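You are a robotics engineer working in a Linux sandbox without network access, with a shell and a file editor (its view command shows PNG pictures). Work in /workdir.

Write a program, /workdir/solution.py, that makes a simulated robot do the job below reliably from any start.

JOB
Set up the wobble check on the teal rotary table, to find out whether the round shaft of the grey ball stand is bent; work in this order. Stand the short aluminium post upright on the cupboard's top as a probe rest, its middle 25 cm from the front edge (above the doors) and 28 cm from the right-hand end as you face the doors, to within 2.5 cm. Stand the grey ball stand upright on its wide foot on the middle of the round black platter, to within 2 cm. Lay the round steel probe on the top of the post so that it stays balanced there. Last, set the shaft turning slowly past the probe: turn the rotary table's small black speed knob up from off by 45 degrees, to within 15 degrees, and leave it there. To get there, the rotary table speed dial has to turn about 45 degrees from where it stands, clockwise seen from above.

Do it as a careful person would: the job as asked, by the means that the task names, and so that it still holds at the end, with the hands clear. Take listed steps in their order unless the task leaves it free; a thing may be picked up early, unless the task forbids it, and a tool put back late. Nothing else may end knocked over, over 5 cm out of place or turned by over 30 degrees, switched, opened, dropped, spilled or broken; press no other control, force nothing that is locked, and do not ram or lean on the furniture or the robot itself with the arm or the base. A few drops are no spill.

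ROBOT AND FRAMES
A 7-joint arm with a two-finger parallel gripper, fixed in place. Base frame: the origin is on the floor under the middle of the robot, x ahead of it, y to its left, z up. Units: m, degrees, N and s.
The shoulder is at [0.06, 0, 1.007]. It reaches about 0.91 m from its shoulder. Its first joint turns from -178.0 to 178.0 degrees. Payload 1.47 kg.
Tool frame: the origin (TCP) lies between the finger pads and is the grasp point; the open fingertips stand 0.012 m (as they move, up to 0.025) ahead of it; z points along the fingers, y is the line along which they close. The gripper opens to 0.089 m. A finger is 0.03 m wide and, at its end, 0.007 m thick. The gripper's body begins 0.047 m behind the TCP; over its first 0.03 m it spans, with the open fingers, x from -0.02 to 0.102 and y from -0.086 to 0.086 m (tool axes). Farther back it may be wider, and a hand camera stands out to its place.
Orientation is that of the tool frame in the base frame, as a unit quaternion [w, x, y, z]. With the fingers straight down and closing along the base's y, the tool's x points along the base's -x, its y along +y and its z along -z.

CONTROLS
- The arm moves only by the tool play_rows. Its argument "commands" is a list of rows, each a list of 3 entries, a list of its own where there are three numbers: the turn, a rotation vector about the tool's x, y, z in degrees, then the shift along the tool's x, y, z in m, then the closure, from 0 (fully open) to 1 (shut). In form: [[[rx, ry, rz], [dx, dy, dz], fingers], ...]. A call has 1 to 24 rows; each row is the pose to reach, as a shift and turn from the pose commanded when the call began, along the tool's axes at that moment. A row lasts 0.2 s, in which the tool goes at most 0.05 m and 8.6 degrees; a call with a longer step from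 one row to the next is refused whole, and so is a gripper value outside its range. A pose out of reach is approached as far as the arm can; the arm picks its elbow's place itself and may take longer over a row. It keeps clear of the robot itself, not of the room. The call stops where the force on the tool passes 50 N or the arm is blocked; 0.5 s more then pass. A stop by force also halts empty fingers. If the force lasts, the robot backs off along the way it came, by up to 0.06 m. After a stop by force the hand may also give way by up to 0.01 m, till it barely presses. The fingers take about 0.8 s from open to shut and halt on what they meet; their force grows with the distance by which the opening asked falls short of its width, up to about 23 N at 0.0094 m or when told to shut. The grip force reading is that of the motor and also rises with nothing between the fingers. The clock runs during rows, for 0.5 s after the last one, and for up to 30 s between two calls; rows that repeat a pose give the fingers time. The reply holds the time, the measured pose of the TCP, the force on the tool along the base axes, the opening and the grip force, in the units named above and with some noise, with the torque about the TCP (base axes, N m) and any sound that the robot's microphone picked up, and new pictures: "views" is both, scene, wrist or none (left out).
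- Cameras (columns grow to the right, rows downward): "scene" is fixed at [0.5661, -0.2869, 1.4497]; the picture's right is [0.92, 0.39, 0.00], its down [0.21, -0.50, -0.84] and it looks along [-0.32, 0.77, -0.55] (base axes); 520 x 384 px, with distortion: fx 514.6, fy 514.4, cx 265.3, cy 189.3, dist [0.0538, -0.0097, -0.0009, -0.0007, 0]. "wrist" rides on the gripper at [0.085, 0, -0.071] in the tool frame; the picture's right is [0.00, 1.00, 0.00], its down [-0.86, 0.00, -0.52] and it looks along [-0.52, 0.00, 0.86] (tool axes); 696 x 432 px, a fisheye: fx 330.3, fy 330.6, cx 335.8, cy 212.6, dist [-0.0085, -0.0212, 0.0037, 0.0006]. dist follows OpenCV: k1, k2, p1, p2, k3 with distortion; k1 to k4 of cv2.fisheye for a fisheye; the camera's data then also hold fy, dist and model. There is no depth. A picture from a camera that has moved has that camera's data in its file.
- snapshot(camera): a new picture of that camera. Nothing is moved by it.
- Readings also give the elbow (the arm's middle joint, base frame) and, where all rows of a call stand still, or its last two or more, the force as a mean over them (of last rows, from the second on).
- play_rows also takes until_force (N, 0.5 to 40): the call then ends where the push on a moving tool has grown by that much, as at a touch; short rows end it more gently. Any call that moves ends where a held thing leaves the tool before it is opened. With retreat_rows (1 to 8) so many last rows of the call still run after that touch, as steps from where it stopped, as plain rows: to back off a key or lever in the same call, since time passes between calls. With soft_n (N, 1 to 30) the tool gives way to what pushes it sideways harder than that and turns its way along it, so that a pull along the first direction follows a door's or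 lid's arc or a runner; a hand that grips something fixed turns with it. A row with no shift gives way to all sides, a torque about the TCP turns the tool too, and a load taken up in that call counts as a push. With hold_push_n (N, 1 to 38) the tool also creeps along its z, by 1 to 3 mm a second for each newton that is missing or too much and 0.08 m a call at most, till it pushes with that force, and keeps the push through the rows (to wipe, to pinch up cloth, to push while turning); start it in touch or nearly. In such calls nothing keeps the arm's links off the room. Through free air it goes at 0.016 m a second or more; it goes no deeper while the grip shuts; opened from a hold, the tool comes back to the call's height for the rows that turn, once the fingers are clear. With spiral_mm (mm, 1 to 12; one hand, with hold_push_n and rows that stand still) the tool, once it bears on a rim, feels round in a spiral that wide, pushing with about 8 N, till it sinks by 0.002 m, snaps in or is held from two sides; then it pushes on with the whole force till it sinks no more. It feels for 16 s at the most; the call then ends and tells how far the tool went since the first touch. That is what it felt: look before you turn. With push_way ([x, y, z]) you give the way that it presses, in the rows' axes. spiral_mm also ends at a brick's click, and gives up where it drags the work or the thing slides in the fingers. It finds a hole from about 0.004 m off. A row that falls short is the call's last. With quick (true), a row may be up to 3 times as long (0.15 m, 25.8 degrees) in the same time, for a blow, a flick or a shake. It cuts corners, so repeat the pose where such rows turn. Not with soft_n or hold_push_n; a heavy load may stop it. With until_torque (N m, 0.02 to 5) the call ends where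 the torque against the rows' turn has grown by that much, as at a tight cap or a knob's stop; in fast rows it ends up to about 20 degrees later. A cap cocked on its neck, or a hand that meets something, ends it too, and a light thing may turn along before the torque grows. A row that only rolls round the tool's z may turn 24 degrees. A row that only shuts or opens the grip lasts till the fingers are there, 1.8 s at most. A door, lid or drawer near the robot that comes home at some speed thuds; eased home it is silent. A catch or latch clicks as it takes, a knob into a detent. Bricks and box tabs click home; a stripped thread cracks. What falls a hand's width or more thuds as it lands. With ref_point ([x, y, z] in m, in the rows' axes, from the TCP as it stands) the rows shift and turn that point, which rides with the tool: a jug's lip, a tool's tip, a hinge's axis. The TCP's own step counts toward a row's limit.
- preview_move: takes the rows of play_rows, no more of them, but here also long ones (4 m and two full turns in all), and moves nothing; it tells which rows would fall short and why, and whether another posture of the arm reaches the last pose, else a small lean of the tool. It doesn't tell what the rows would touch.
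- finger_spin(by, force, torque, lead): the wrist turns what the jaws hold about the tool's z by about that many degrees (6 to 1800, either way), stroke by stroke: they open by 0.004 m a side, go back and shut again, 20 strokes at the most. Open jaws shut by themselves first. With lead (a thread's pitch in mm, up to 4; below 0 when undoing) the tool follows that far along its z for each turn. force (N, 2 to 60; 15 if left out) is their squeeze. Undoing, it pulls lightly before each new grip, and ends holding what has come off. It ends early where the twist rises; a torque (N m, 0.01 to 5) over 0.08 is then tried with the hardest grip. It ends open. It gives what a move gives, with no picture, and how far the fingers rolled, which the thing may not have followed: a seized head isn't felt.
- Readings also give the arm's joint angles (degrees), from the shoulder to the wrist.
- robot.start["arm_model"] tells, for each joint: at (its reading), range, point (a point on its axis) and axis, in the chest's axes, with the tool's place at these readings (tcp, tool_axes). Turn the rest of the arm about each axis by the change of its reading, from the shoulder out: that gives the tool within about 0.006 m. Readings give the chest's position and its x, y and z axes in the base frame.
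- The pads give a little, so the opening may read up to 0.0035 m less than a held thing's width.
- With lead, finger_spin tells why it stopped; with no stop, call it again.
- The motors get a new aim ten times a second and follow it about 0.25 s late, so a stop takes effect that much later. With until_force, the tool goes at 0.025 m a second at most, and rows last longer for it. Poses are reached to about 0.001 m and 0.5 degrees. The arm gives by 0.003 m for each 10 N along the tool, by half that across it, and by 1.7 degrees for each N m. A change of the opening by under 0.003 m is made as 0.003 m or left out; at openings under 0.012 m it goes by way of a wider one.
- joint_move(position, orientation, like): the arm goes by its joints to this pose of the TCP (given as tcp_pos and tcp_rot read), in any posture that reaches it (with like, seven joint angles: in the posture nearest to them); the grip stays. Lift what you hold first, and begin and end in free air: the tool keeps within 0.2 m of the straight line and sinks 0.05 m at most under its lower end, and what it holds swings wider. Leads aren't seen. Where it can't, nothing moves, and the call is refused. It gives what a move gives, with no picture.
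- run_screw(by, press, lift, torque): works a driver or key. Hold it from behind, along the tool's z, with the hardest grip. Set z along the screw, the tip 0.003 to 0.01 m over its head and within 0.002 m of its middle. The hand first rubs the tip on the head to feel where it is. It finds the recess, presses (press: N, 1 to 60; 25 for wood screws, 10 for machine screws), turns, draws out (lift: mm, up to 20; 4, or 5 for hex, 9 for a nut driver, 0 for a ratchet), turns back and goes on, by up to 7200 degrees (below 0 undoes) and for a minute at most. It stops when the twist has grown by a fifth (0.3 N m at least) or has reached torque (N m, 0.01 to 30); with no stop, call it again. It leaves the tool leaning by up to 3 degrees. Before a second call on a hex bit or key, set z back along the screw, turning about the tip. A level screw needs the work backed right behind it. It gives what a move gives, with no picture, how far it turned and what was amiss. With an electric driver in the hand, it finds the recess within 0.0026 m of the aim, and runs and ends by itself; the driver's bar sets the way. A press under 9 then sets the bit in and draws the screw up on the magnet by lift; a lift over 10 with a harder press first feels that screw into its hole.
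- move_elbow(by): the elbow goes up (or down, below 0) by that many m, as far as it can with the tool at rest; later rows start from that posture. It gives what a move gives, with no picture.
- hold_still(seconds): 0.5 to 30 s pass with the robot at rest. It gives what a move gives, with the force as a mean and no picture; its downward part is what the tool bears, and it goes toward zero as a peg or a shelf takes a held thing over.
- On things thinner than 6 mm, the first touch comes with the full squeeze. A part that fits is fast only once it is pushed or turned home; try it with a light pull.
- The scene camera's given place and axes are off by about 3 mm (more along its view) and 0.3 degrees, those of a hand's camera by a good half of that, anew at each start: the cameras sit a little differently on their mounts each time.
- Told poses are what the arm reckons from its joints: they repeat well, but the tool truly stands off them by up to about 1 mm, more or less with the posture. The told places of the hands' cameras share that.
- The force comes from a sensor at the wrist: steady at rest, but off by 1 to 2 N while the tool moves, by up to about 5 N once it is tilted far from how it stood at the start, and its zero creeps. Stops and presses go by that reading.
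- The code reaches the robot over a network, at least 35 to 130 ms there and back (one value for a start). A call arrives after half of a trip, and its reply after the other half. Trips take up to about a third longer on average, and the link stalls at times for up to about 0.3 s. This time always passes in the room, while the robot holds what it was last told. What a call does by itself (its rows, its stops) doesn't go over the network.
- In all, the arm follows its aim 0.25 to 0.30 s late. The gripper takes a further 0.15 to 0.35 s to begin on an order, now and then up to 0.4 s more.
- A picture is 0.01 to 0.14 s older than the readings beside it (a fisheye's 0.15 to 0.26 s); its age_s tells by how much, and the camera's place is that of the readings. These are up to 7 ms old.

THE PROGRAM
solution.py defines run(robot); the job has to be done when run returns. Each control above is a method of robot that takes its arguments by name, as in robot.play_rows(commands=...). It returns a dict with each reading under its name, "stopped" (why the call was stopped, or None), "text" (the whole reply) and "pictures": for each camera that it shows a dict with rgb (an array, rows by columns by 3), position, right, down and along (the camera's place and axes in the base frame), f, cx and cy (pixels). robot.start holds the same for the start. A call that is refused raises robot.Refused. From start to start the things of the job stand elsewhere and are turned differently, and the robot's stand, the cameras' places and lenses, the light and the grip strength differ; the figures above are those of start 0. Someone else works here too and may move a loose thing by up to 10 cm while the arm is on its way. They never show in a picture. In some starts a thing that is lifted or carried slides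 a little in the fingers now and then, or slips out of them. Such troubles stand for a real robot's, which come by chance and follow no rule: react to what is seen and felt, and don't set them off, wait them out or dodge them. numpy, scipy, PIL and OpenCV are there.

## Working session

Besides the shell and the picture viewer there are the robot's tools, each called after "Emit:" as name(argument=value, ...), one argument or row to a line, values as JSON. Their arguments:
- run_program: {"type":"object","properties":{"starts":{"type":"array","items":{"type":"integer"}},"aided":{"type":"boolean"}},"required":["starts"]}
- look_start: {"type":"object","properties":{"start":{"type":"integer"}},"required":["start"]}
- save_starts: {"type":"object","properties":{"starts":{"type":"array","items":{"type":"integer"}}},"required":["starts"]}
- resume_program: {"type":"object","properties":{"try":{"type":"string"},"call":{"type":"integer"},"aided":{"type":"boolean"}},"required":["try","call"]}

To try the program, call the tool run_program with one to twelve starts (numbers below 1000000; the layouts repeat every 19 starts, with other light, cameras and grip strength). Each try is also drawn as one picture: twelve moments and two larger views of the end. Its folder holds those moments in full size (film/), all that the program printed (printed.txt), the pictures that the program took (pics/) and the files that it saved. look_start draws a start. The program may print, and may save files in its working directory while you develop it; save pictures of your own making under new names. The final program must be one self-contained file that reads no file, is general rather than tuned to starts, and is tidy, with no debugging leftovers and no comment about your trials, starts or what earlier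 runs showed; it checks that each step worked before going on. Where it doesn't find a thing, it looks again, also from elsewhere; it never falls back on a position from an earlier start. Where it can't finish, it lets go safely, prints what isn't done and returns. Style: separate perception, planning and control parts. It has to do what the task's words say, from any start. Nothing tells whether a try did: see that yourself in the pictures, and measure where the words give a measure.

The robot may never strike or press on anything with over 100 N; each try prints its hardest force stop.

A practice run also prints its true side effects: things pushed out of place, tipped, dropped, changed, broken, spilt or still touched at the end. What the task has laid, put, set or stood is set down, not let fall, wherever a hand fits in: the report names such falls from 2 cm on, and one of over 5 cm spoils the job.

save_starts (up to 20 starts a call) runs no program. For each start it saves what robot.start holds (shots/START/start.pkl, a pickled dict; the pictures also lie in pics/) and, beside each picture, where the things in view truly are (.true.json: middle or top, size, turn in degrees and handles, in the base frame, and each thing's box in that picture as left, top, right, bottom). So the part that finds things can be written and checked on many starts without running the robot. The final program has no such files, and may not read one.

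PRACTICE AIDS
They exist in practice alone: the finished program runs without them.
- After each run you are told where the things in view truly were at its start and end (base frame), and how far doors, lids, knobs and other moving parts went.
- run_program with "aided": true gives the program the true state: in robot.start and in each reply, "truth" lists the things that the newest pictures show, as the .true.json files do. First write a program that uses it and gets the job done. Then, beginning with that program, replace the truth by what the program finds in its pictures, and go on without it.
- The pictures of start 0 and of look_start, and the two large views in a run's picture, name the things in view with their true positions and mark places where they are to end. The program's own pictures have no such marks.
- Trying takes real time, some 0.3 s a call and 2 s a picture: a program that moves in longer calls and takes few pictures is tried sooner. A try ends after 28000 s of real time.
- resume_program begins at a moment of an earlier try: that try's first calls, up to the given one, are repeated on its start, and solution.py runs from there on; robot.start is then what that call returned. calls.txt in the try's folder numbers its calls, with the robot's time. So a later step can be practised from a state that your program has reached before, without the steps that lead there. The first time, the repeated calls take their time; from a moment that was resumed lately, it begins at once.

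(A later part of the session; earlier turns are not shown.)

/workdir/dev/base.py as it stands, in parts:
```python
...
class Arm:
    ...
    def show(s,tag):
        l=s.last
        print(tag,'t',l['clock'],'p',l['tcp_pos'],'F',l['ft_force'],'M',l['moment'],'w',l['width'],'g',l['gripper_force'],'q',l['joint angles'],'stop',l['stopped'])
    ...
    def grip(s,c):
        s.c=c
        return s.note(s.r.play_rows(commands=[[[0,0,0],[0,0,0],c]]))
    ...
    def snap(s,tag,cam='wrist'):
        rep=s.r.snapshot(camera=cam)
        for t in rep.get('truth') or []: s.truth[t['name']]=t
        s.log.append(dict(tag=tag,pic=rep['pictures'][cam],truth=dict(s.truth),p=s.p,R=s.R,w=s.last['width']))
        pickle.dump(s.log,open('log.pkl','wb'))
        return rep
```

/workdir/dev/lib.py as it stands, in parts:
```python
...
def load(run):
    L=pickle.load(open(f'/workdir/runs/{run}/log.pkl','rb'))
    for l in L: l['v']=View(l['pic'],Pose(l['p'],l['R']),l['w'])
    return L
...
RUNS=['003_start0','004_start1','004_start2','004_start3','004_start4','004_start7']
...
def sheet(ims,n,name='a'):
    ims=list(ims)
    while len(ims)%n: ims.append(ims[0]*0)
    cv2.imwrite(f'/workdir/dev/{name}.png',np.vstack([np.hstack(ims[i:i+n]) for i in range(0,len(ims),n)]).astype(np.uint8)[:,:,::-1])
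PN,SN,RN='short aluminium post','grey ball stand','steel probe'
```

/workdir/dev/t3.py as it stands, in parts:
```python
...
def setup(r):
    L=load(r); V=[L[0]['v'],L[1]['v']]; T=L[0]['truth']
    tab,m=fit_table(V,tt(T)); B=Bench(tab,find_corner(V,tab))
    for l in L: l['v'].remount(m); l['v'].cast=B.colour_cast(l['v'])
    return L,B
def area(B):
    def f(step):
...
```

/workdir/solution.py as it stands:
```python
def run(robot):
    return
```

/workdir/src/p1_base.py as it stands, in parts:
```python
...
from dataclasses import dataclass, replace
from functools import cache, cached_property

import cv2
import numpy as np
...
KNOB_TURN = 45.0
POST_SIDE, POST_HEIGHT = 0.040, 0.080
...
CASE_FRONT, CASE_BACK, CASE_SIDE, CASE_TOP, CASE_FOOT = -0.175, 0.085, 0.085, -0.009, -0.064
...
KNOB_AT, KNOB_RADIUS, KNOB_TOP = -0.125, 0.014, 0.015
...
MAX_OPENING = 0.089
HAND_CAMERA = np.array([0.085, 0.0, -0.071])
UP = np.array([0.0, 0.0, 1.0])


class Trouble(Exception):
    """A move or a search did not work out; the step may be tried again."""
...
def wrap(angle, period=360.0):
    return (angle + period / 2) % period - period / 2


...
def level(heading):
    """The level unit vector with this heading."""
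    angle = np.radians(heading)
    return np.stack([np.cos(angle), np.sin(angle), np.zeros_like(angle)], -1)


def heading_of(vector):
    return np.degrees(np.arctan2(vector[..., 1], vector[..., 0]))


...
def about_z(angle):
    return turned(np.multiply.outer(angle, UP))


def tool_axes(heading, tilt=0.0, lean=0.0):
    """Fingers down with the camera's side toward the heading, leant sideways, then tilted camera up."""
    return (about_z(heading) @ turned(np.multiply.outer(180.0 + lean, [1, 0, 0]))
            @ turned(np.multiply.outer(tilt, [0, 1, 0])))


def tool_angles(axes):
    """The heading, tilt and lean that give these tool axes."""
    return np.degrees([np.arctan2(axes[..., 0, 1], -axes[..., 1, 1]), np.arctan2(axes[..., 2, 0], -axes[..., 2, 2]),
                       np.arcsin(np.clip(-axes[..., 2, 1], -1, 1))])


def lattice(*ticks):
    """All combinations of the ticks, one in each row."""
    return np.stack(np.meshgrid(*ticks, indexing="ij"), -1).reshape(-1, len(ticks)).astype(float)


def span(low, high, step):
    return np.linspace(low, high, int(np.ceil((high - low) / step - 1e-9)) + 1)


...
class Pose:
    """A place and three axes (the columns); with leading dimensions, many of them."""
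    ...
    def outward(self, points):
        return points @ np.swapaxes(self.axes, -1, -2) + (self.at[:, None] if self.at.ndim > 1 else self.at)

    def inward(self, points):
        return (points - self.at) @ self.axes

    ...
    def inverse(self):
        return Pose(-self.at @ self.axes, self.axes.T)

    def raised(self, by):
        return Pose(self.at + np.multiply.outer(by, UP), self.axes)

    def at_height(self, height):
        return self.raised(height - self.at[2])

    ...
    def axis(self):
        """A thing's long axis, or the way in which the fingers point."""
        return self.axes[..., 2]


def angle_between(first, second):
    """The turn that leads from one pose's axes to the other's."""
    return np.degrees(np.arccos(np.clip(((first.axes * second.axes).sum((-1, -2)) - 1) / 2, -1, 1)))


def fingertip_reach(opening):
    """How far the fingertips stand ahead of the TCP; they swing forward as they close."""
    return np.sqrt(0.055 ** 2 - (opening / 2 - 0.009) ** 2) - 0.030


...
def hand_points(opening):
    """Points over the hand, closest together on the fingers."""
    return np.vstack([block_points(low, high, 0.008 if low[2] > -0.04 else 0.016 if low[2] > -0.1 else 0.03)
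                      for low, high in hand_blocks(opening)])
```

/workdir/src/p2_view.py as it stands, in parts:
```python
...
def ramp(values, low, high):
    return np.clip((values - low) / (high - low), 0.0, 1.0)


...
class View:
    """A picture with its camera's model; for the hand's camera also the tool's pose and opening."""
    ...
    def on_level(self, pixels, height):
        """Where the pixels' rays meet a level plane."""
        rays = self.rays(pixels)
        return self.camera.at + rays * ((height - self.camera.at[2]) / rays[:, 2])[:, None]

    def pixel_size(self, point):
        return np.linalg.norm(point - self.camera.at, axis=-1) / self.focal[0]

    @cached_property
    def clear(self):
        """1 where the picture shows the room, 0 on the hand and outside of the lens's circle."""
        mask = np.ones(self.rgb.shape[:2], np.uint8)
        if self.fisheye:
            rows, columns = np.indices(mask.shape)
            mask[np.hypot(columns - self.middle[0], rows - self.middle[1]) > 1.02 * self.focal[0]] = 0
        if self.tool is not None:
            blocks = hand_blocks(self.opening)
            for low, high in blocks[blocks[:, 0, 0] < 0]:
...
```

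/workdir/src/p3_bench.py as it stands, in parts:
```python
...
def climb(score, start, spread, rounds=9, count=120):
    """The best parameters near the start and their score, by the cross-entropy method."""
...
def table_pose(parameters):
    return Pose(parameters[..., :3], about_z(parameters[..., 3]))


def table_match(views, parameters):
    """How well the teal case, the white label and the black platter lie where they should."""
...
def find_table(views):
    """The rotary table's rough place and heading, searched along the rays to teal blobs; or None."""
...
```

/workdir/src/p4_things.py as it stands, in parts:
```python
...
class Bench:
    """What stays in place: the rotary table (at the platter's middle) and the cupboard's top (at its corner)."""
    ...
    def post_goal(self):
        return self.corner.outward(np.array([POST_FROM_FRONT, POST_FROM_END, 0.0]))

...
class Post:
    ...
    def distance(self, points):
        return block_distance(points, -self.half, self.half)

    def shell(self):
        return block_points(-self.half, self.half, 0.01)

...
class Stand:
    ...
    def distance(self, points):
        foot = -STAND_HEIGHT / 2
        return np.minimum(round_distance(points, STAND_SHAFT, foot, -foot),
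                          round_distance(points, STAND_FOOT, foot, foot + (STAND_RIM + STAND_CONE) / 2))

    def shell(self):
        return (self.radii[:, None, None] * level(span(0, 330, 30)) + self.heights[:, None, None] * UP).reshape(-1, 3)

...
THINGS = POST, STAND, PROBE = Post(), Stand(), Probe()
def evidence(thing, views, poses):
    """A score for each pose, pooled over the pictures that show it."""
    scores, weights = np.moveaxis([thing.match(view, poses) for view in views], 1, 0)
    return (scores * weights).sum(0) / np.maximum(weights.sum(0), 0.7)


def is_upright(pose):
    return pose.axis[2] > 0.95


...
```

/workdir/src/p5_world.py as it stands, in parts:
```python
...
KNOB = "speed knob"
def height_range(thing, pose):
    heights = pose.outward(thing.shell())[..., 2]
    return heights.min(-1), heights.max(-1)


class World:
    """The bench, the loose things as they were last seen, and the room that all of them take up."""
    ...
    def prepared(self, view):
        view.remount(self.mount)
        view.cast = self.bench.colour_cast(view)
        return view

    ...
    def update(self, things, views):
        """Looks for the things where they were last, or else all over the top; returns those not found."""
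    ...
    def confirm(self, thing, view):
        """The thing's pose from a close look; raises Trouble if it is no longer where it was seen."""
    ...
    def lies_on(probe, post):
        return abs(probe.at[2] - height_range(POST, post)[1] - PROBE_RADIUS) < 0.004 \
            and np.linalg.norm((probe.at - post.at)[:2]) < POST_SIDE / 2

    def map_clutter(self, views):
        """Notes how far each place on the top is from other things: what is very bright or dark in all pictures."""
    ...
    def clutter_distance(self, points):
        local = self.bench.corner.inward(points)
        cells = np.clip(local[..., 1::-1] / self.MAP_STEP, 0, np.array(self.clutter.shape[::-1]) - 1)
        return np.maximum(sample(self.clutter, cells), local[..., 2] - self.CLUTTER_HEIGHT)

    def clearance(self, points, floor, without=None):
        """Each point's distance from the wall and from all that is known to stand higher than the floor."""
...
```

```bash
cd /workdir; python3 - <<'E'
s=open('src/p1_base.py').read()
s=s.replace("HAND_CAMERA = np.array([0.085, 0.0, -0.071])\n","HAND_CAMERA = np.array([0.085, 0.0, -0.071])\nWRIST_BEHIND_TCP = 0.247\n")
s=s.replace("from functools import cache, cached_property\n","from functools import cache, cached_property\nfrom itertools import islice\n")
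open('src/p1_base.py','w').write(s)
s=open('src/p4_things.py').read()
s=s.replace("    return pose.axis[2] > 0.95","    return abs(pose.axis[2]) > 0.95")
s=s.replace("    def shell(self):","    @cached_property\n    def shell(self):")
open('src/p4_things.py','w').write(s)
s=open('src/p5_world.py').read()
s=s.replace("thing.shell()","thing.shell")
open('src/p5_world.py','w').write(s)
E
sed -i 's/\.shell()/.shell/g' dev/*.py
cat > src/p6_plan.py <<'E'
# ======================================================================================
# Planning
# ======================================================================================

HOVER = 0.11            # above a grasp, for a close look
SLIDE_ROOM = 0.03       # left free under a tall thing in the hand, in case it slides down
RELEASE_GAP = 0.014     # how much wider than a thing the fingers are when they leave it
KNOB_OPENING, KNOB_GRIP = 0.05, 0.008

# Where the hand's camera looks from: back and left of the platter, height over the top, heading from "back", tilt.
FROM_RIGHT, FROM_FRONT = (-0.04, 0.05, 0.40, 90.0, 30.0), (-0.20, 0.22, 0.43, 0.0, 38.0)
FROM_LEFT, OVER_KNOB = (-0.08, -0.02, 0.36, -80.0, 25.0), (-0.17, 0.0, 0.36, 0.0, 35.0)
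OVER_LEFT, OVER_BACK = (-0.08, 0.17, 0.34, 60.0, 40.0), (-0.02, 0.13, 0.34, 20.0, 45.0)
SURVEYS = ((FROM_FRONT, FROM_RIGHT), (OVER_KNOB, OVER_LEFT), (FROM_LEFT, OVER_BACK))


def station_pose(table, station):
    """The tool's pose that puts the camera at a station."""
    back, left, height, heading, tilt = station
    return table @ Pose(np.array([back, left, CASE_FOOT + height]), tool_axes(heading, tilt)) \
        @ Pose(-HAND_CAMERA, np.eye(3))


class Reach:
    """What suits the arm, judged from its shoulder."""

    def __init__(self, shoulder):
        self.shoulder = shoulder

    def wrist(self, tool):
        return tool.at - WRIST_BEHIND_TCP * tool.axis - self.shoulder

    def roll(self, tool):
        """About the angle of the last joint, which cannot pass half a turn."""
        return wrap(heading_of(self.wrist(tool)) - tool_angles(tool.axes)[0])

    def posture(self, tool):
        """Joint angles like those with which the arm should take the pose: elbow up, in line with the hand."""
        return [float(heading_of(self.wrist(tool))), 0.0, 0.0, 85.0, 0.0, 80.0, float(self.roll(tool))]

    def cost(self, tools):
        """How awkward each pose is, together with the way down to it; infinite where it is not to be had."""
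        _, tilt, lean = tool_angles(tools.axes)
        stretch, roll = np.linalg.norm(self.wrist(tools.raised(HOVER)), axis=-1), abs(self.roll(tools))
        cost = (abs(tilt) / 30 + abs(lean) / 10 + 2 * ramp(roll, 90, 165)
                + 3 * ramp(stretch, 0.65, 0.71) + 3 * ramp(stretch, 0.40, 0.28))
        return np.where((tilt > -51) & (tilt < 62) & (abs(lean) < 12) & (stretch < 0.71) & (roll < 165), cost, np.inf)

    def line(self, start, end, step, turn):
        """Poses along the straight way, at most step and turn apart, turning the way that the last joint can."""
        first, last = tool_angles(start.axes), tool_angles(end.axes)
        swing = wrap(heading_of(self.wrist(end)) - heading_of(self.wrist(start)))
        last[0] = first[0] + swing - self.roll(end) + self.roll(start)
        count = np.ceil(max(np.linalg.norm(end.at - start.at) / step, np.linalg.norm(last - first) / turn, 1))
        shares = np.arange(1, count + 1)[:, None] / count
        return Pose(start.at + shares * (end.at - start.at), tool_axes(*(first + shares * (last - first)).T))


@dataclass
class Plan:
    """A way to move a thing from its start to its goal. The grip is the tool's pose in the thing's frame."""
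    thing: object
    start: Pose
    goal: Pose
    grip: Pose
    opening: float
    approach_height: float = None
    carry_height: float = None

    @property
    def pick(self):
        return self.start @ self.grip

    @property
    def place(self):
        return self.goal @ self.grip

    @property
    def fingertips(self):
        """The height of the open hand's lowest point at the grasp."""
        return self.pick.outward(hand_points(self.opening))[:, 2].min()

    @property
    def waypoints(self):
        return [self.pick.at_height(self.approach_height), self.pick, self.pick.at_height(self.carry_height),
                self.place.at_height(self.carry_height), self.place, self.place.raised(HOVER)]


class Planner:
    """Chooses grasps, goals and heights that keep the hand clear of everything."""

    def __init__(self, world, reach):
        self.world, self.reach = world, reach
        self.failed_picks = []

    def goals(self, thing):
        """The poses that the job allows for the thing, and a cost for each."""
        bench, turns = self.world.bench, span(0, 345, 15)
        headings, rest = bench.left + turns, thing.rests[0]
        if thing is STAND:
            return rest.poses(np.tile(bench.table.at, (len(turns), 1)), headings), np.zeros(len(turns))
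        if thing is PROBE:      # best pointing at the stand's shaft
            top = self.world.poses[POST].at + POST_HEIGHT / 2 * UP
            return rest.poses(np.tile(top, (len(turns), 1)), headings), abs(wrap(turns, 180)) / 20
        poses = rest.poses(np.tile(bench.post_goal, (2 * len(turns), 1)), np.tile(headings, 2))
        poses.axes[len(turns):] *= [1, -1, -1]      # either end may be up
        return poses, np.tile(abs(wrap(turns, 90)) / 45, 2)

    def in_the_way(self, thing, goal):
        """Another thing that lies on this one or where it has to go; or None."""
        poses = self.world.poses
        if thing is POST and PROBE in poses and self.world.lies_on(poses[PROBE], poses[POST]):
            return PROBE
        for other, pose in poses.items():
            if other is not thing and thing is not PROBE and other.distance(pose.inward(goal.outward(thing.shell))).min() < 0.004:
                return other
        return None

    def spare_places(self, thing):
        """Free places to put the thing down as it rests now; for one that has fallen, such that it can be stood up."""
        world, bench, pose = self.world, self.world.bench, self.world.poses[thing]
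        back, left, headings = lattice(span(0.06, 0.36, 0.03), span(0.27, 0.51, 0.03), span(0, 330, 30)).T
        rest = thing.rests[0 if is_upright(pose) else -1]
        places = rest.poses(bench.corner.outward(np.c_[back, left, 0 * back]), headings)
        costs = np.linalg.norm(places.at - pose.at, axis=1) / 0.2
        costs += self.crowding(places.raised(0.002).outward(thing.shell), bench.top, thing, 0.03)
        if thing is not POST:
            costs[np.linalg.norm(places.at - bench.post_goal, axis=1) < 0.09] = np.inf
        if thing is not PROBE and not is_upright(pose):
            tools = (places @ Pose(max(thing.grip_places) * UP, tool_axes(180.0, -42.0))).raised(0.018)
            costs += self.reach.cost(tools) + self.crowding(tools.outward(hand_points(0.06)), bench.top, thing, 0.02)
        best = np.argsort(costs)[:40]
        return places[best], costs[best]

    def crowding(self, points, floor, without, wanted=0.012):
        """For each set of points, a cost for being nearer to other things than wanted; infinite if they meet."""
        room = self.world.clearance(points, floor, without).min(-1)
        clutter = self.world.clutter_distance(points).min(-1)
        cost = 9 * ramp(room, wanted, 0.0) ** 2 + 0.5 * ramp(room, 0.03, 0.01) + 5 * ramp(clutter, wanted, 0.0)
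        return np.where((room > 0) & (points[..., 2].min(-1) > floor), cost, np.inf)

    def grasps(self, thing):
        """Poses of the tool that hold the thing well and touch nothing else, with their openings and costs."""
        start = self.world.poses[thing]
        floor = height_range(thing, start)[0]
        sides, tilts, places = lattice(thing.grip_sides, span(-175, 180, 5), thing.grip_places).T
        tools = start @ Pose(places[:, None] * UP, tool_axes(sides, tilts))
        costs = self.reach.cost(tools) + (abs(places) / 0.01 if thing is PROBE else 0.0)
        tools, costs = tools[np.isfinite(costs)], costs[np.isfinite(costs)]
        lowest = tools.outward(hand_points(thing.grip_width))[..., 2].min(1)
        tools = tools.raised(np.maximum(floor + 0.002 - lowest, 0.0))

        core = start.outward(span(-thing.length / 2, thing.length / 2, 0.002)[:, None] * UP)
        x, _, z = np.moveaxis((core - tools.at[:, None]) @ tools.axes, -1, 0)
        behind_tips = fingertip_reach(thing.grip_width) - z
        between_pads = 0.002 * ((abs(x) < 0.0145) & (behind_tips > 0.001) & (behind_tips < 0.036)).sum(1)
        costs = np.where(between_pads > 0.007, costs + ramp(between_pads, 0.02, 0.0), np.inf)
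        for failed in self.failed_picks:
            costs += 3.0 * (angle_between(tools, failed) < 25) * (np.linalg.norm(tools.at - failed.at, axis=1) < 0.015)

        options = []
        for gap, price in ((0.03, 0.0), (RELEASE_GAP, 1.0)):
            points = tools.outward(hand_points(thing.grip_width + gap))
            straddles = thing.distance(start.inward(points)).min(1) > 0.003
            options.append(np.where(straddles, costs + price + self.crowding(points, floor, thing), np.inf))
        return tools, thing.grip_width + np.array([0.03, RELEASE_GAP])[np.argmin(options, 0)], np.min(options, 0)

    def plans(self, thing, goals, goal_costs, hand):
        """Plans that are clear of all known things, the best first. The hand is at the given pose now."""
        start = self.world.poses[thing]
        tools, openings, costs = self.grasps(thing)
        grips = start.inverse() @ tools
        costs = costs + abs(self.reach.roll(tools) - self.reach.roll(hand)) / 360
        pairs = np.array([costs[i] + goal_costs + self.reach.cost(goals @ grips[i])
                          + abs(self.reach.roll(goals @ grips[i]) - self.reach.roll(tools[i])) / 120
                          for i in range(len(costs))]).reshape(len(costs), len(goal_costs))
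        ranked, floor = [], height_range(thing, goals[0])[0]
        for i in np.argsort(pairs.min(1))[:40]:
            points = (goals @ grips[i]).outward(hand_points(thing.grip_width + RELEASE_GAP))
            totals = pairs[i] + self.crowding(points, floor, thing)
            ranked += [(totals[j], i, j) for j in np.flatnonzero(np.isfinite(totals))]
        offered = []
        for _, i, j in sorted(ranked):
            plan = Plan(thing, start, goals[j], grips[i], openings[i])
            if len(offered) < 60 and not any(angle_between(plan.pick, other.pick) < 12
                                             and angle_between(plan.place, other.place) < 25 for other in offered):
                offered.append(plan)
                plan.approach_height = self.clear_height(hand, plan.pick, plan.pick.at[2] + HOVER,
                                                         hand_points(MAX_OPENING), 0.03)
                plan.carry_height = self.carry_height(plan)
                if plan.approach_height is not None and plan.carry_height is not None:
                    yield plan

    def carry_height(self, plan):
        load = plan.grip.inward(plan.thing.shell)
        slide = 0.0 if plan.thing is PROBE else SLIDE_ROOM
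        lowest = max(plan.pick.at[2], plan.place.at[2]) + slide + 0.012
        return self.clear_height(plan.pick, plan.place, lowest, np.vstack([load, hand_points(plan.thing.grip_width)]),
                                 0.012, plan.thing, slide)

    def clear_height(self, start, end, lowest, points, margin, without=None, sag=0.0):
        """The least height at which points of the tool's frame pass over everything from start to end; or None."""
        for height in lowest + span(0.0, 0.12, 0.01):
            line = self.reach.line(start.at_height(max(height, start.at[2])), end.at_height(height), 0.015, 10.0)
            swept = line.raised(-sag).outward(points)
            if (self.world.clearance(swept, self.world.bench.top, without).min() > margin
                    and swept[..., 2].min() > self.world.bench.top + World.CLUTTER_HEIGHT - sag):
                return height
        return None

    def knob_axes(self):
        """The tool's axes for taking the knob, such that the whole turn is easy and clear of the things."""
        headings, costs = span(0, 345, 15), 0.0
        at = np.tile(self.world.bench.knob + KNOB_GRIP * UP, (len(headings), 1))
        for turn in span(-KNOB_TURN, 0.0, 15):
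            tools = Pose(at, tool_axes(headings + turn))
            costs = costs + self.reach.cost(tools) + abs(self.reach.roll(tools)) / 180 + self.crowding(
                tools.outward(hand_points(KNOB_OPENING)), self.world.bench.table.at[2] + CASE_TOP, KNOB, 0.02)
        if not np.isfinite(costs.min()):
            raise Trouble("there is no room for the hand at the speed knob")
        return tool_axes(headings[np.argmin(costs)])


E
cat > src/p7_arm.py <<'E'
# ======================================================================================
# Control
# ======================================================================================

class Arm:
    """Moves of the arm and the fingers, each checked against the readings."""
    MAX_ROWS = 24
    FAST, CARRYING, GUARDED, CREEPING = 0.04, 0.015, 0.004, 0.0015      # m in a row

    def __init__(self, robot):
        self.robot, self.reading = robot, robot.start
        chest = Pose(np.array(robot.start["chest position"]), np.array(robot.start["chest axes"]).T)
        self.reach = Reach(chest.outward(np.array(robot.start["arm_model"]["point"][1])))
        self.aimed_opening = min(self.opening, MAX_OPENING)
        self.held = None

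    @property
    def pose(self):
        w, x, y, z = self.reading["tcp_rot"]
        return Pose(np.array(self.reading["tcp_pos"]), Rotation.from_quat([x, y, z, w]).as_matrix())

    @property
    def opening(self):
        return self.reading["width"]

    def call(self, control, **arguments):
        try:
            return getattr(self.robot, control)(**arguments)
        except self.robot.Refused as refusal:
            raise Trouble(f"the robot refused: {refusal}") from None

    def view(self, camera="wrist"):
        picture = self.call("snapshot", camera=camera)["pictures"][camera]
        return View(picture, self.pose, self.opening) if camera == "wrist" else View(picture)

    def rows(self, poses):
        steps = self.pose.inverse() @ poses
        closure = float(np.clip(1 - self.aimed_opening / MAX_OPENING, 0, 1))
        return [[turn.tolist(), shift.tolist(), closure]
                for turn, shift in zip(Rotation.from_matrix(steps.axes).as_rotvec(degrees=True), steps.at)]

    def can_follow(self, waypoints):
        legs = [self.reach.line(start, end, 0.3, 45.0) for start, end in zip([self.pose] + waypoints, waypoints)]
        rows = [row for leg in legs for row in self.rows(leg)]
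        try:
            return "would fall short" not in self.call("preview_move", commands=rows)["text"]
        except Trouble:
            return False

    def play(self, target, step, turn=7.0, **options):
        """Goes straight toward the target; tells whether something stopped the arm on the way."""
        line = self.reach.line(self.pose, target, step, turn)
        for first in range(0, len(line.at), self.MAX_ROWS):
            self.reading = self.call("play_rows", commands=self.rows(line[first:first + self.MAX_ROWS]), **options)
            if self.held and self.opening < self.held.grip_width - 0.006:
                name, self.held = self.held.name, None
                raise Trouble(f"the {name} slipped out of the fingers")
            if self.reading["stopped"]:
                return True
        return False

    def check_arrival(self, target):
        if np.linalg.norm(self.pose.at - target.at) > 0.005 or angle_between(self.pose, target) > 3:
            raise Trouble("the arm did not get where it should")

    def move(self, target, step=FAST, turn=7.0, **options):
        self.play(target, step, turn, **options)
        self.check_arrival(target)

    def fly(self, target):
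        """Goes to a pose well above everything, in a fresh posture."""
        quaternion = np.roll(Rotation.from_matrix(target.axes).as_quat(), 1)
        self.reading = self.call("joint_move", position=target.at.tolist(), orientation=quaternion.tolist(),
                                 like=self.reach.posture(target))
        self.check_arrival(target)

    def rise_to(self, height, step=FAST):
        if self.pose.at[2] < height - 0.005:
            self.play(self.pose.at_height(height), step)

    def feel_down(self, target, step=CREEPING):
        """Goes down toward the target until the hand is stopped twice at the same height; tells whether it was."""
        stopped_at = np.inf
        for _ in range(8):
            if not self.play(target, step, until_force=3.0):
                self.check_arrival(target)
                return False
            if self.pose.at[2] > stopped_at - 0.002:
                return True
            stopped_at, step = self.pose.at[2], 0.001
        raise Trouble("the hand is hindered on its way down")

    def set_opening(self, opening, **options):
        self.aimed_opening = opening
        self.play(self.pose, self.FAST, **options)

    def close_on(self, width, name, **options):
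        self.set_opening(0.0, **options)
        if abs(self.opening - width) > 0.005:
            raise Trouble(f"the fingers did not get hold of the {name}")

    def release(self):
        """Opens gently: first just enough to lose touch."""
        self.held, width = None, self.opening
        self.set_opening(width + 0.006)
        self.set_opening(width + RELEASE_GAP)


E
cat > src/p8_job.py <<'E'
# ======================================================================================
# The job
# ======================================================================================

class Job:
    """Looks at the bench, does the first step that is not done yet, and looks again, till all is done."""
    ROUNDS = 22
    STEPS = {POST: "standing the post at its place on the top", STAND: "standing the ball stand on the platter",
             PROBE: "laying the probe on the post", KNOB: "turning the speed knob up"}

    def __init__(self, robot):
        self.arm = Arm(robot)
        self.first_views = [View(robot.start["pictures"]["scene"]),
                            View(robot.start["pictures"]["wrist"], self.arm.pose, self.arm.opening)]
        self.world = self.planner = None
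        self.travel_height = self.arm.pose.at[2]

    def run(self):
        undone = list(self.STEPS)
        for remaining in reversed(range(self.ROUNDS)):
            try:
                self.survey(self.learn_bench() if self.world is None else None)
                undone = [step for step in self.STEPS if not self.is_done(step)]
                if not undone or not remaining:
                    break
                self.turn_knob() if undone[0] is KNOB else self.bring(undone[0])
            except Trouble as trouble:
                print(f"Trouble: {trouble}.")
                self.let_go()
        print("Not done: " + "; ".join(self.STEPS[step] for step in undone) + "." if undone
              else "The wobble check is set up.")

    def is_done(self, step):
        world, poses = self.world, self.world.poses
        if step is KNOB:
            return abs(world.knob_angle - KNOB_TURN) < 7
        if step not in poses:
            return False
        if step is PROBE:
            return POST in poses and world.lies_on(poses[PROBE], poses[POST]) \
                and np.linalg.norm((poses[PROBE].at - poses[POST].at)[:2]) < 0.014
        goal, allowed = (world.bench.post_goal, 0.012) if step is POST else (world.bench.table.at, 0.009)
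        return is_upright(poses[step]) and np.linalg.norm(poses[step].at - step.length / 2 * UP - goal) < allowed

    # ---- looking

    def look(self):
        return self.world.prepared(self.arm.view())

    def views_from(self, table, stations):
        """Pictures from those of the stations that the arm can get to."""
        views = []
        self.arm.rise_to(self.travel_height)
        if self.arm.aimed_opening < MAX_OPENING - 0.003:
            self.arm.set_opening(MAX_OPENING)
        for station in stations:
            try:
                self.arm.fly(station_pose(table, station))
                views.append(self.arm.view())
            except Trouble as trouble:
                print(f"No picture from one place: {trouble}.")
        if not views:
            raise Trouble("the arm cannot get to where it would see the bench")
        return views

    def look_around(self):
        """The rotary table's rough place: from the first pictures, or else from more of them, all around."""
        views, shoulder = list(self.first_views), self.arm.reach.shoulder
        self.first_views = []
        for heading in (0, 50, -50, 100, -100, None):
            rough = find_table(views)
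            if rough is not None:
                return rough
            if heading is not None:
                self.arm.fly(Pose(shoulder + 0.33 * level(heading) + 0.25 * UP, tool_axes(heading, 50.0)))
                views = views[-2:] + [self.arm.view(), self.arm.view("scene")]
        raise Trouble("the rotary table is not to be seen")

    def learn_bench(self):
        """Measures the rotary table and the cupboard's top; returns the pictures that show the loose things best."""
        rough = self.look_around()
        self.travel_height = rough[2] + 0.19
        views = []
        for stations in ((FROM_LEFT, OVER_KNOB) + SURVEYS[0], (OVER_LEFT, OVER_BACK)):
            views += self.views_from(table_pose(rough), stations)
            rough, _ = climb(lambda tries: table_match(views, tries), rough, [0.01, 0.01, 0.01, 3.0])
            try:
                table, mount = fit_table(views, rough)
                self.world = World(Bench(table, find_corner(views, table)), mount)
            except Trouble as trouble:
                print(f"Looking again: {trouble}.")
                continue
            self.planner = Planner(self.world, self.arm.reach)
            return views[-2:]
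        raise Trouble("the bench could not be measured")

    def survey(self, views=None):
        """Finds the loose things, from further stations for those that the first pictures do not show."""
        missing = THINGS
        for stations in SURVEYS:
            views = [self.world.prepared(view) for view in views or self.views_from(self.world.bench.table, stations)]
            missing = self.world.update(missing, views)
            if stations is SURVEYS[0]:
                self.world.map_clutter(views)
            if not missing:
                return
            views = None
        for thing in missing:
            self.world.false_leads[thing].clear()

    # ---- moving the things

    def bring(self, thing):
        """Moves the thing to its goal. What is in the way, or cannot go there as it lies, is first put aside."""
        if thing not in self.world.poses:
            raise Trouble(f"the {thing.name} is not to be seen")
        goals, costs = self.planner.goals(thing)
        obstacle = self.planner.in_the_way(thing, goals[0])
        plan = None if obstacle else self.choose(thing, goals, costs)
        plan = plan or self.choose(obstacle or thing, *self.planner.spare_places(obstacle or thing))
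        if plan is None:
            raise Trouble(f"there is no room to move the {(obstacle or thing).name}")
        try:
            plan = self.take(plan)
        except Trouble:
            self.planner.failed_picks.append(plan.pick)
            raise
        self.put(plan)

    def choose(self, thing, goals, costs):
        plans = islice(self.planner.plans(thing, goals, costs, self.arm.pose), 25)
        return next((plan for plan in plans if self.arm.can_follow(plan.waypoints)), None)

    def take(self, plan):
        """Closes the fingers on the thing, looking twice on the way down; returns the plan as it turned out."""
        arm, world, thing = self.arm, self.world, plan.thing
        arm.aimed_opening = plan.opening
        arm.move(plan.pick.at_height(plan.approach_height))
        if plan.approach_height > plan.pick.at[2] + HOVER + 0.005:
            arm.move(plan.pick.raised(HOVER))
        plan = replace(plan, start=world.confirm(thing, self.look()))
        floor, top = height_range(thing, plan.start)
        arm.move(plan.pick.raised(top + 0.012 - plan.fingertips), Arm.CARRYING)
        world.confirm(thing, self.look())

        gap = plan.fingertips - floor
        if gap > 0.008:
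            blocked = arm.feel_down(plan.pick, Arm.GUARDED)
        else:       # a flat grasp: the surface is felt for, as the fingertips must all but reach it
            arm.feel_down(plan.pick.raised(-gap - 0.005))
            blocked = arm.pose.at[2] > plan.pick.at[2] - gap + 0.005
            if not blocked:
                arm.move(plan.pick.at_height(arm.pose.at[2] + gap), Arm.GUARDED)
        if blocked:
            raise Trouble(f"the fingers met something on their way to the {thing.name}")
        arm.close_on(thing.grip_width, thing.name)
        arm.held = thing
        del world.poses[thing]
        world.false_leads[thing].clear()
        return plan

    def put(self, plan):
        """Carries the held thing to its goal and sets it down there; back to its start if that does not work."""
        try:
            self.carry(plan, plan.goal)
        except Trouble:
            if self.arm.held:
                self.carry(plan, plan.start)
            raise

    def carry(self, plan, goal):
        arm, place = self.arm, goal @ plan.grip
        arm.rise_to(plan.carry_height, Arm.CARRYING)
        arm.move(place.at_height(plan.carry_height), Arm.CARRYING)
        touched = plan.carry_height > place.at[2] + 0.045 and arm.feel_down(place.raised(0.04), Arm.GUARDED)
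        if not (touched or arm.feel_down(place.raised(-0.01))):
            raise Trouble(f"there is nothing under the {plan.thing.name} to set it on")
        arm.release()
        self.world.poses[plan.thing] = goal
        arm.rise_to(arm.pose.at[2] + 0.07, Arm.CARRYING)

    def let_go(self):
        """After trouble: sets down what is still held, frees the fingers and lifts the hand clear."""
        arm = self.arm
        try:
            if arm.held:
                arm.feel_down(arm.pose.at_height(self.world.bench.top), Arm.GUARDED)
            if arm.aimed_opening == 0.0:
                arm.release()
            arm.rise_to(self.travel_height, Arm.CARRYING)
        except Trouble as trouble:
            print(f"Trouble in letting go: {trouble}.")

    # ---- the knob

    def turn_knob(self):
        """Reads the knob's pointer, turns it by what is missing, and reads it again."""
        arm, world = self.arm, self.world
        hold = Pose(world.bench.knob + KNOB_GRIP * UP, self.planner.knob_axes())
        arm.move(hold.at_height(self.travel_height))
        arm.aimed_opening = KNOB_OPENING
        arm.move(hold.raised(0.06))
        middle, world.knob_angle = read_knob(self.look(), world.bench)
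        if self.is_done(KNOB):
            return
        hold = Pose(middle + KNOB_GRIP * UP, hold.axes)
        arm.move(hold.raised(0.035), Arm.CARRYING)
        if arm.feel_down(hold, Arm.GUARDED):
            raise Trouble("the fingers met something on their way to the speed knob")
        arm.close_on(2 * KNOB_RADIUS, KNOB, soft_n=4.0)
        turn = np.clip(world.knob_angle - KNOB_TURN, -KNOB_TURN - 5, KNOB_TURN)
        arm.play(Pose(arm.pose.at, about_z(turn) @ arm.pose.axes), Arm.GUARDED, 4.0, soft_n=4.0)
        arm.release()
        arm.move(arm.pose.raised(0.06), Arm.CARRYING)
        _, world.knob_angle = read_knob(self.look(), world.bench)


def run(robot):
    Job(robot).run()
E
cat > dev/harness.txt <<'E'


# ---------------- development harness (not part of the final program)
import builtins as _b, pickle as _pk, time as _t, traceback as _tb
_log = open('log.txt', 'w'); _t0 = _t.time()
def print(*a): _b.print(*a, file=_log, flush=True)
class _Stop(BaseException): pass
class _Proxy:
    def __init__(s, r):
        s._r, s.start, s.Refused, s.n, s.last, s.shots, s.truth = r, r.start, r.Refused, 0, r.start, [], {}
        s.note(r.start)
    def note(s, rep):
        for t in rep.get('truth') or []: s.truth[t['name']] = t
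    def short(s):
        o = ''
        for n, k in (('short aluminium post', 'P'), ('grey ball stand', 'S'), ('steel probe', 'R')):
            t = s.truth.get(n)
            if t: o += f" {k}{t['centre']}/{t['yaw']:.0f}/{t['tilt']}".replace(', ', ',')
        return o
    def __getattr__(s, name):
        f = getattr(s._r, name)
        def g(**kw):
            s.n += 1
            if s.n > 700 or _t.time() - _t0 > 1500: raise _Stop()
            who = '<'.join(x.name for x in _tb.extract_stack()[-7:-2][::-1] if x.name not in ('run', 'call', 'play', '<genexpr>', '<listcomp>'))
            try: rep = f(**kw)
            except s.Refused as e:
                print(s.n, name, who, 'REFUSED', e); raise
            s.note(rep)
            if name == 'snapshot':
                pic = dict(rep['pictures'][kw['camera']]); pic['rgb'] = cv2.imencode('.png', pic['rgb'])[1]
                w, x, y, z = s.last['tcp_rot']
                s.shots.append(dict(tag=who, n=s.n, pic=pic, truth=dict(s.truth), p=np.array(s.last['tcp_pos']), R=Rotation.from_quat([x, y, z, w]).as_matrix(), w=s.last['width']))
                print(s.n, 'SNAP', len(s.shots) - 1, who, s.short())
            elif name == 'preview_move': print(s.n, 'preview', rep['text'][:150].split('truth')[0].strip())
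            else:
                s.last = l = rep; w, x, y, z = l['tcp_rot']
                an = tool_angles(Rotation.from_quat([x, y, z, w]).as_matrix()).round().tolist()
                print(s.n, who, f"t{l['clock']} p{l['tcp_pos']} a{an} F{l['ft_force']} w{l['width']} q{[round(v) for v in l['joint angles']]}".replace(', ', ','),
                      'STOP ' + l['stopped'][:60] if l['stopped'] else '', l.get('heard', ''), 'SHORT' if 'out of reach' in l['text'] else '')
            return rep
        return g
def _d(p): return f"{p.at.round(3).tolist()} ax{p.axis.round(2).tolist()}".replace(', ', ',')
_refit, _search, _knob, _fit, _corner = refit, search, read_knob, fit_table, find_corner
_depth = [0]
def refit(thing, views, pose):
    p, sc = _refit(thing, views, pose)
    if not _depth[0]: print('      refit', thing.name, _d(p), f'{sc:.2f}')
    return p, sc
def search(thing, views, spots):
    _depth[0] += 1; t = _t.time(); F = _search(thing, views, spots); _depth[0] -= 1
    print('      search', thing.name, f'{_t.time()-t:.0f}s', ' | '.join(f'{_d(p)} {sc:.2f}' for p, sc in F[:3])); return F
def read_knob(v, b):
    m, a = _knob(v, b); print('      knob', m.round(4), round(a, 1)); return m, a
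def fit_table(v, r):
    t, m = _fit(v, r); print('      table', t.at.round(4), heading_of(t.axes[:, 0]).round(1), 'mount', m.round(4)); return t, m
def find_corner(v, t):
    c = _corner(v, t); print('      corner', c.at.round(4), heading_of(c.axes[:, 0]).round(1), 'goal', Bench(t, c).post_goal.round(4)); return c
def run(robot):
    r = _Proxy(robot); job = Job(r)
    try:
        _hook(job, r); job.run()
    except _Stop: print('HARNESS STOP')
    except Exception: print(_tb.format_exc()); _b.print('CRASH', _tb.format_exc()[-300:])
    _pk.dump(r.shots, open('log.pkl', 'wb'))
    print('real', round(_t.time() - _t0))
    _log.close()
    _b.print(' '.join(l.strip()[:70] for l in open('log.txt') if l[:1].isalpha()))
def _hook(job, r): pass
E
cat > dev/build.sh <<'E'
#!/bin/bash
# build.sh final | dev [hook files]
cd /workdir
if [ "$1" = final ]; then cat src/p*.py > solution.py; else shift; cat src/p*.py dev/harness.txt "$@" > solution.py; fi
python3 -c "import ast;ast.parse(open('/workdir/solution.py').read())" && wc -l solution.py
E
chmod +x dev/build.sh; cat > dev/hook_inhand.txt <<'E'
_fd = Arm.feel_down
def _feel(self, target, step=Arm.CREEPING):
    if self.held and step == Arm.CREEPING: self.view()
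    return _fd(self, target, step)
Arm.feel_down = _feel
E
python3 - <<'E'
s=open('/workdir/dev/lib.py').read()
s=s.replace("    for l in L: l['v']=View(","    for l in L:\n        if l['pic']['rgb'].ndim<3: l['pic']['rgb']=cv2.imdecode(l['pic']['rgb'],1)\n        l['v']=View(")
open('/workdir/dev/lib.py','w').write(s)
E
cat > dev/t9.py <<'E'
from t3 import *
np.set_printoptions(precision=3,suppress=True,linewidth=150)
ims=[]
for r in RUNS[:4]:
    L,B=setup(r); W=World(B,np.zeros(6)); V=[L[0]['v'],L[1]['v']]
    t=time.time(); print(W.update(THINGS,V),time.time()-t); W.map_clutter(V); ims.append(cv2.resize(np.dstack([np.clip(W.clutter*5000,0,255)]*3),None,fx=2,fy=2))
    R=Reach(np.array([0.06,0,1.007])); P=Planner(W,R); hand=station_pose(B.table,FROM_RIGHT)
    for th in THINGS:
        t=time.time(); g,c=P.goals(th); p=next(P.plans(th,g,c,hand))
        print(th.name,P.in_the_way(th,g[0]),'pick',p.pick.at,tool_angles(p.pick.axes),'place',p.place.at,tool_angles(p.place.axes),p.opening,round(p.approach_height,3),round(p.carry_height,3),'%.1fs'%(time.time()-t))
        W.poses[th]=p.goal
    print(tool_angles(P.knob_axes()))
sheet(ims,2)
E
cd dev; python3 t9.py
```

```text
[] 8.199767589569092
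post None pick [0.511 0.289 0.934] [97.515  0.    -0.   ] place [0.529 0.4   0.87 ] [90.059  0.    -0.   ] 0.07 1.044 0.976 0.5s
ball stand None pick [0.457 0.417 0.868] [135.   0.  -0.] place [0.527 0.269 0.932] [120.059   0.     -0.   ] 0.054400000000000004 0.978 0.994 0.4s
probe None pick [0.336 0.431 0.849] [106.646  10.     -0.   ] place [0.529 0.4   0.929] [90.059 10.    -0.   ] 0.046 0.959 0.941 0.8s
[30.  0. -0.]
[] 7.33818507194519
post None pick [0.492 0.264 0.938] [69.445  0.    -0.   ] place [0.527 0.402 0.874] [89.866  0.    -0.   ] 0.07 1.048 0.98 0.5s
ball stand None pick [0.454 0.424 0.872] [135.   0.  -0.] place [0.524 0.271 0.936] [119.866   0.     -0.   ] 0.054400000000000004 0.982 0.998 0.4s
probe None pick [0.366 0.449 0.854] [12.095 10.    -0.   ] place [0.527 0.402 0.934] [89.866 10.    -0.   ] 0.046 0.964 0.946 0.7s
[30.  0. -0.]
[] 7.449460744857788
post None pick [0.501 0.291 0.935] [123.542   0.     -0.   ] place [0.529 0.4   0.871] [90.078  0.    -0.   ] 0.07 1.045 0.977 0.5s
ball stand None pick [0.443 0.407 0.869] [135.  -5.  -0.] place [0.526 0.269 0.933] [120.078  -5.     -0.   ] 0.054400000000000004 0.979 0.975 0.4s
probe None pick [0.353 0.447 0.85 ] [89.303 10.    -0.   ] place [0.529 0.4   0.93 ] [90.078 10.    -0.   ] 0.046 0.96 0.942 0.7s
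[30.  0. -0.]
[] 7.738910913467407
post None pick [0.51  0.157 0.936] [89.073  0.    -0.   ] place [0.526 0.3   0.872] [89.962  0.    -0.   ] 0.07 1.046 0.978 0.5s
ball stand None pick [0.454 0.361 0.87 ] [120.   0.  -0.] place [0.525 0.169 0.934] [104.962   0.     -0.   ] 0.054400000000000004 0.98 0.996 0.4s
probe None pick [0.361 0.332 0.849] [57.594  0.    -0.   ] place [0.526 0.3   0.929] [89.962  0.    -0.   ] 0.046 0.959 0.941 0.5s
[30.  0. -0.]
```

```bash
cd /workdir; sed -i 's/3 \* ramp(stretch, 0.65, 0.71)/3 * ramp(stretch, 0.675, 0.72)/; s/(stretch < 0.71)/(stretch < 0.72)/' src/p6_plan.py; dev/build.sh dev dev/hook_inhand.txt
```

```text
1527 solution.py
```

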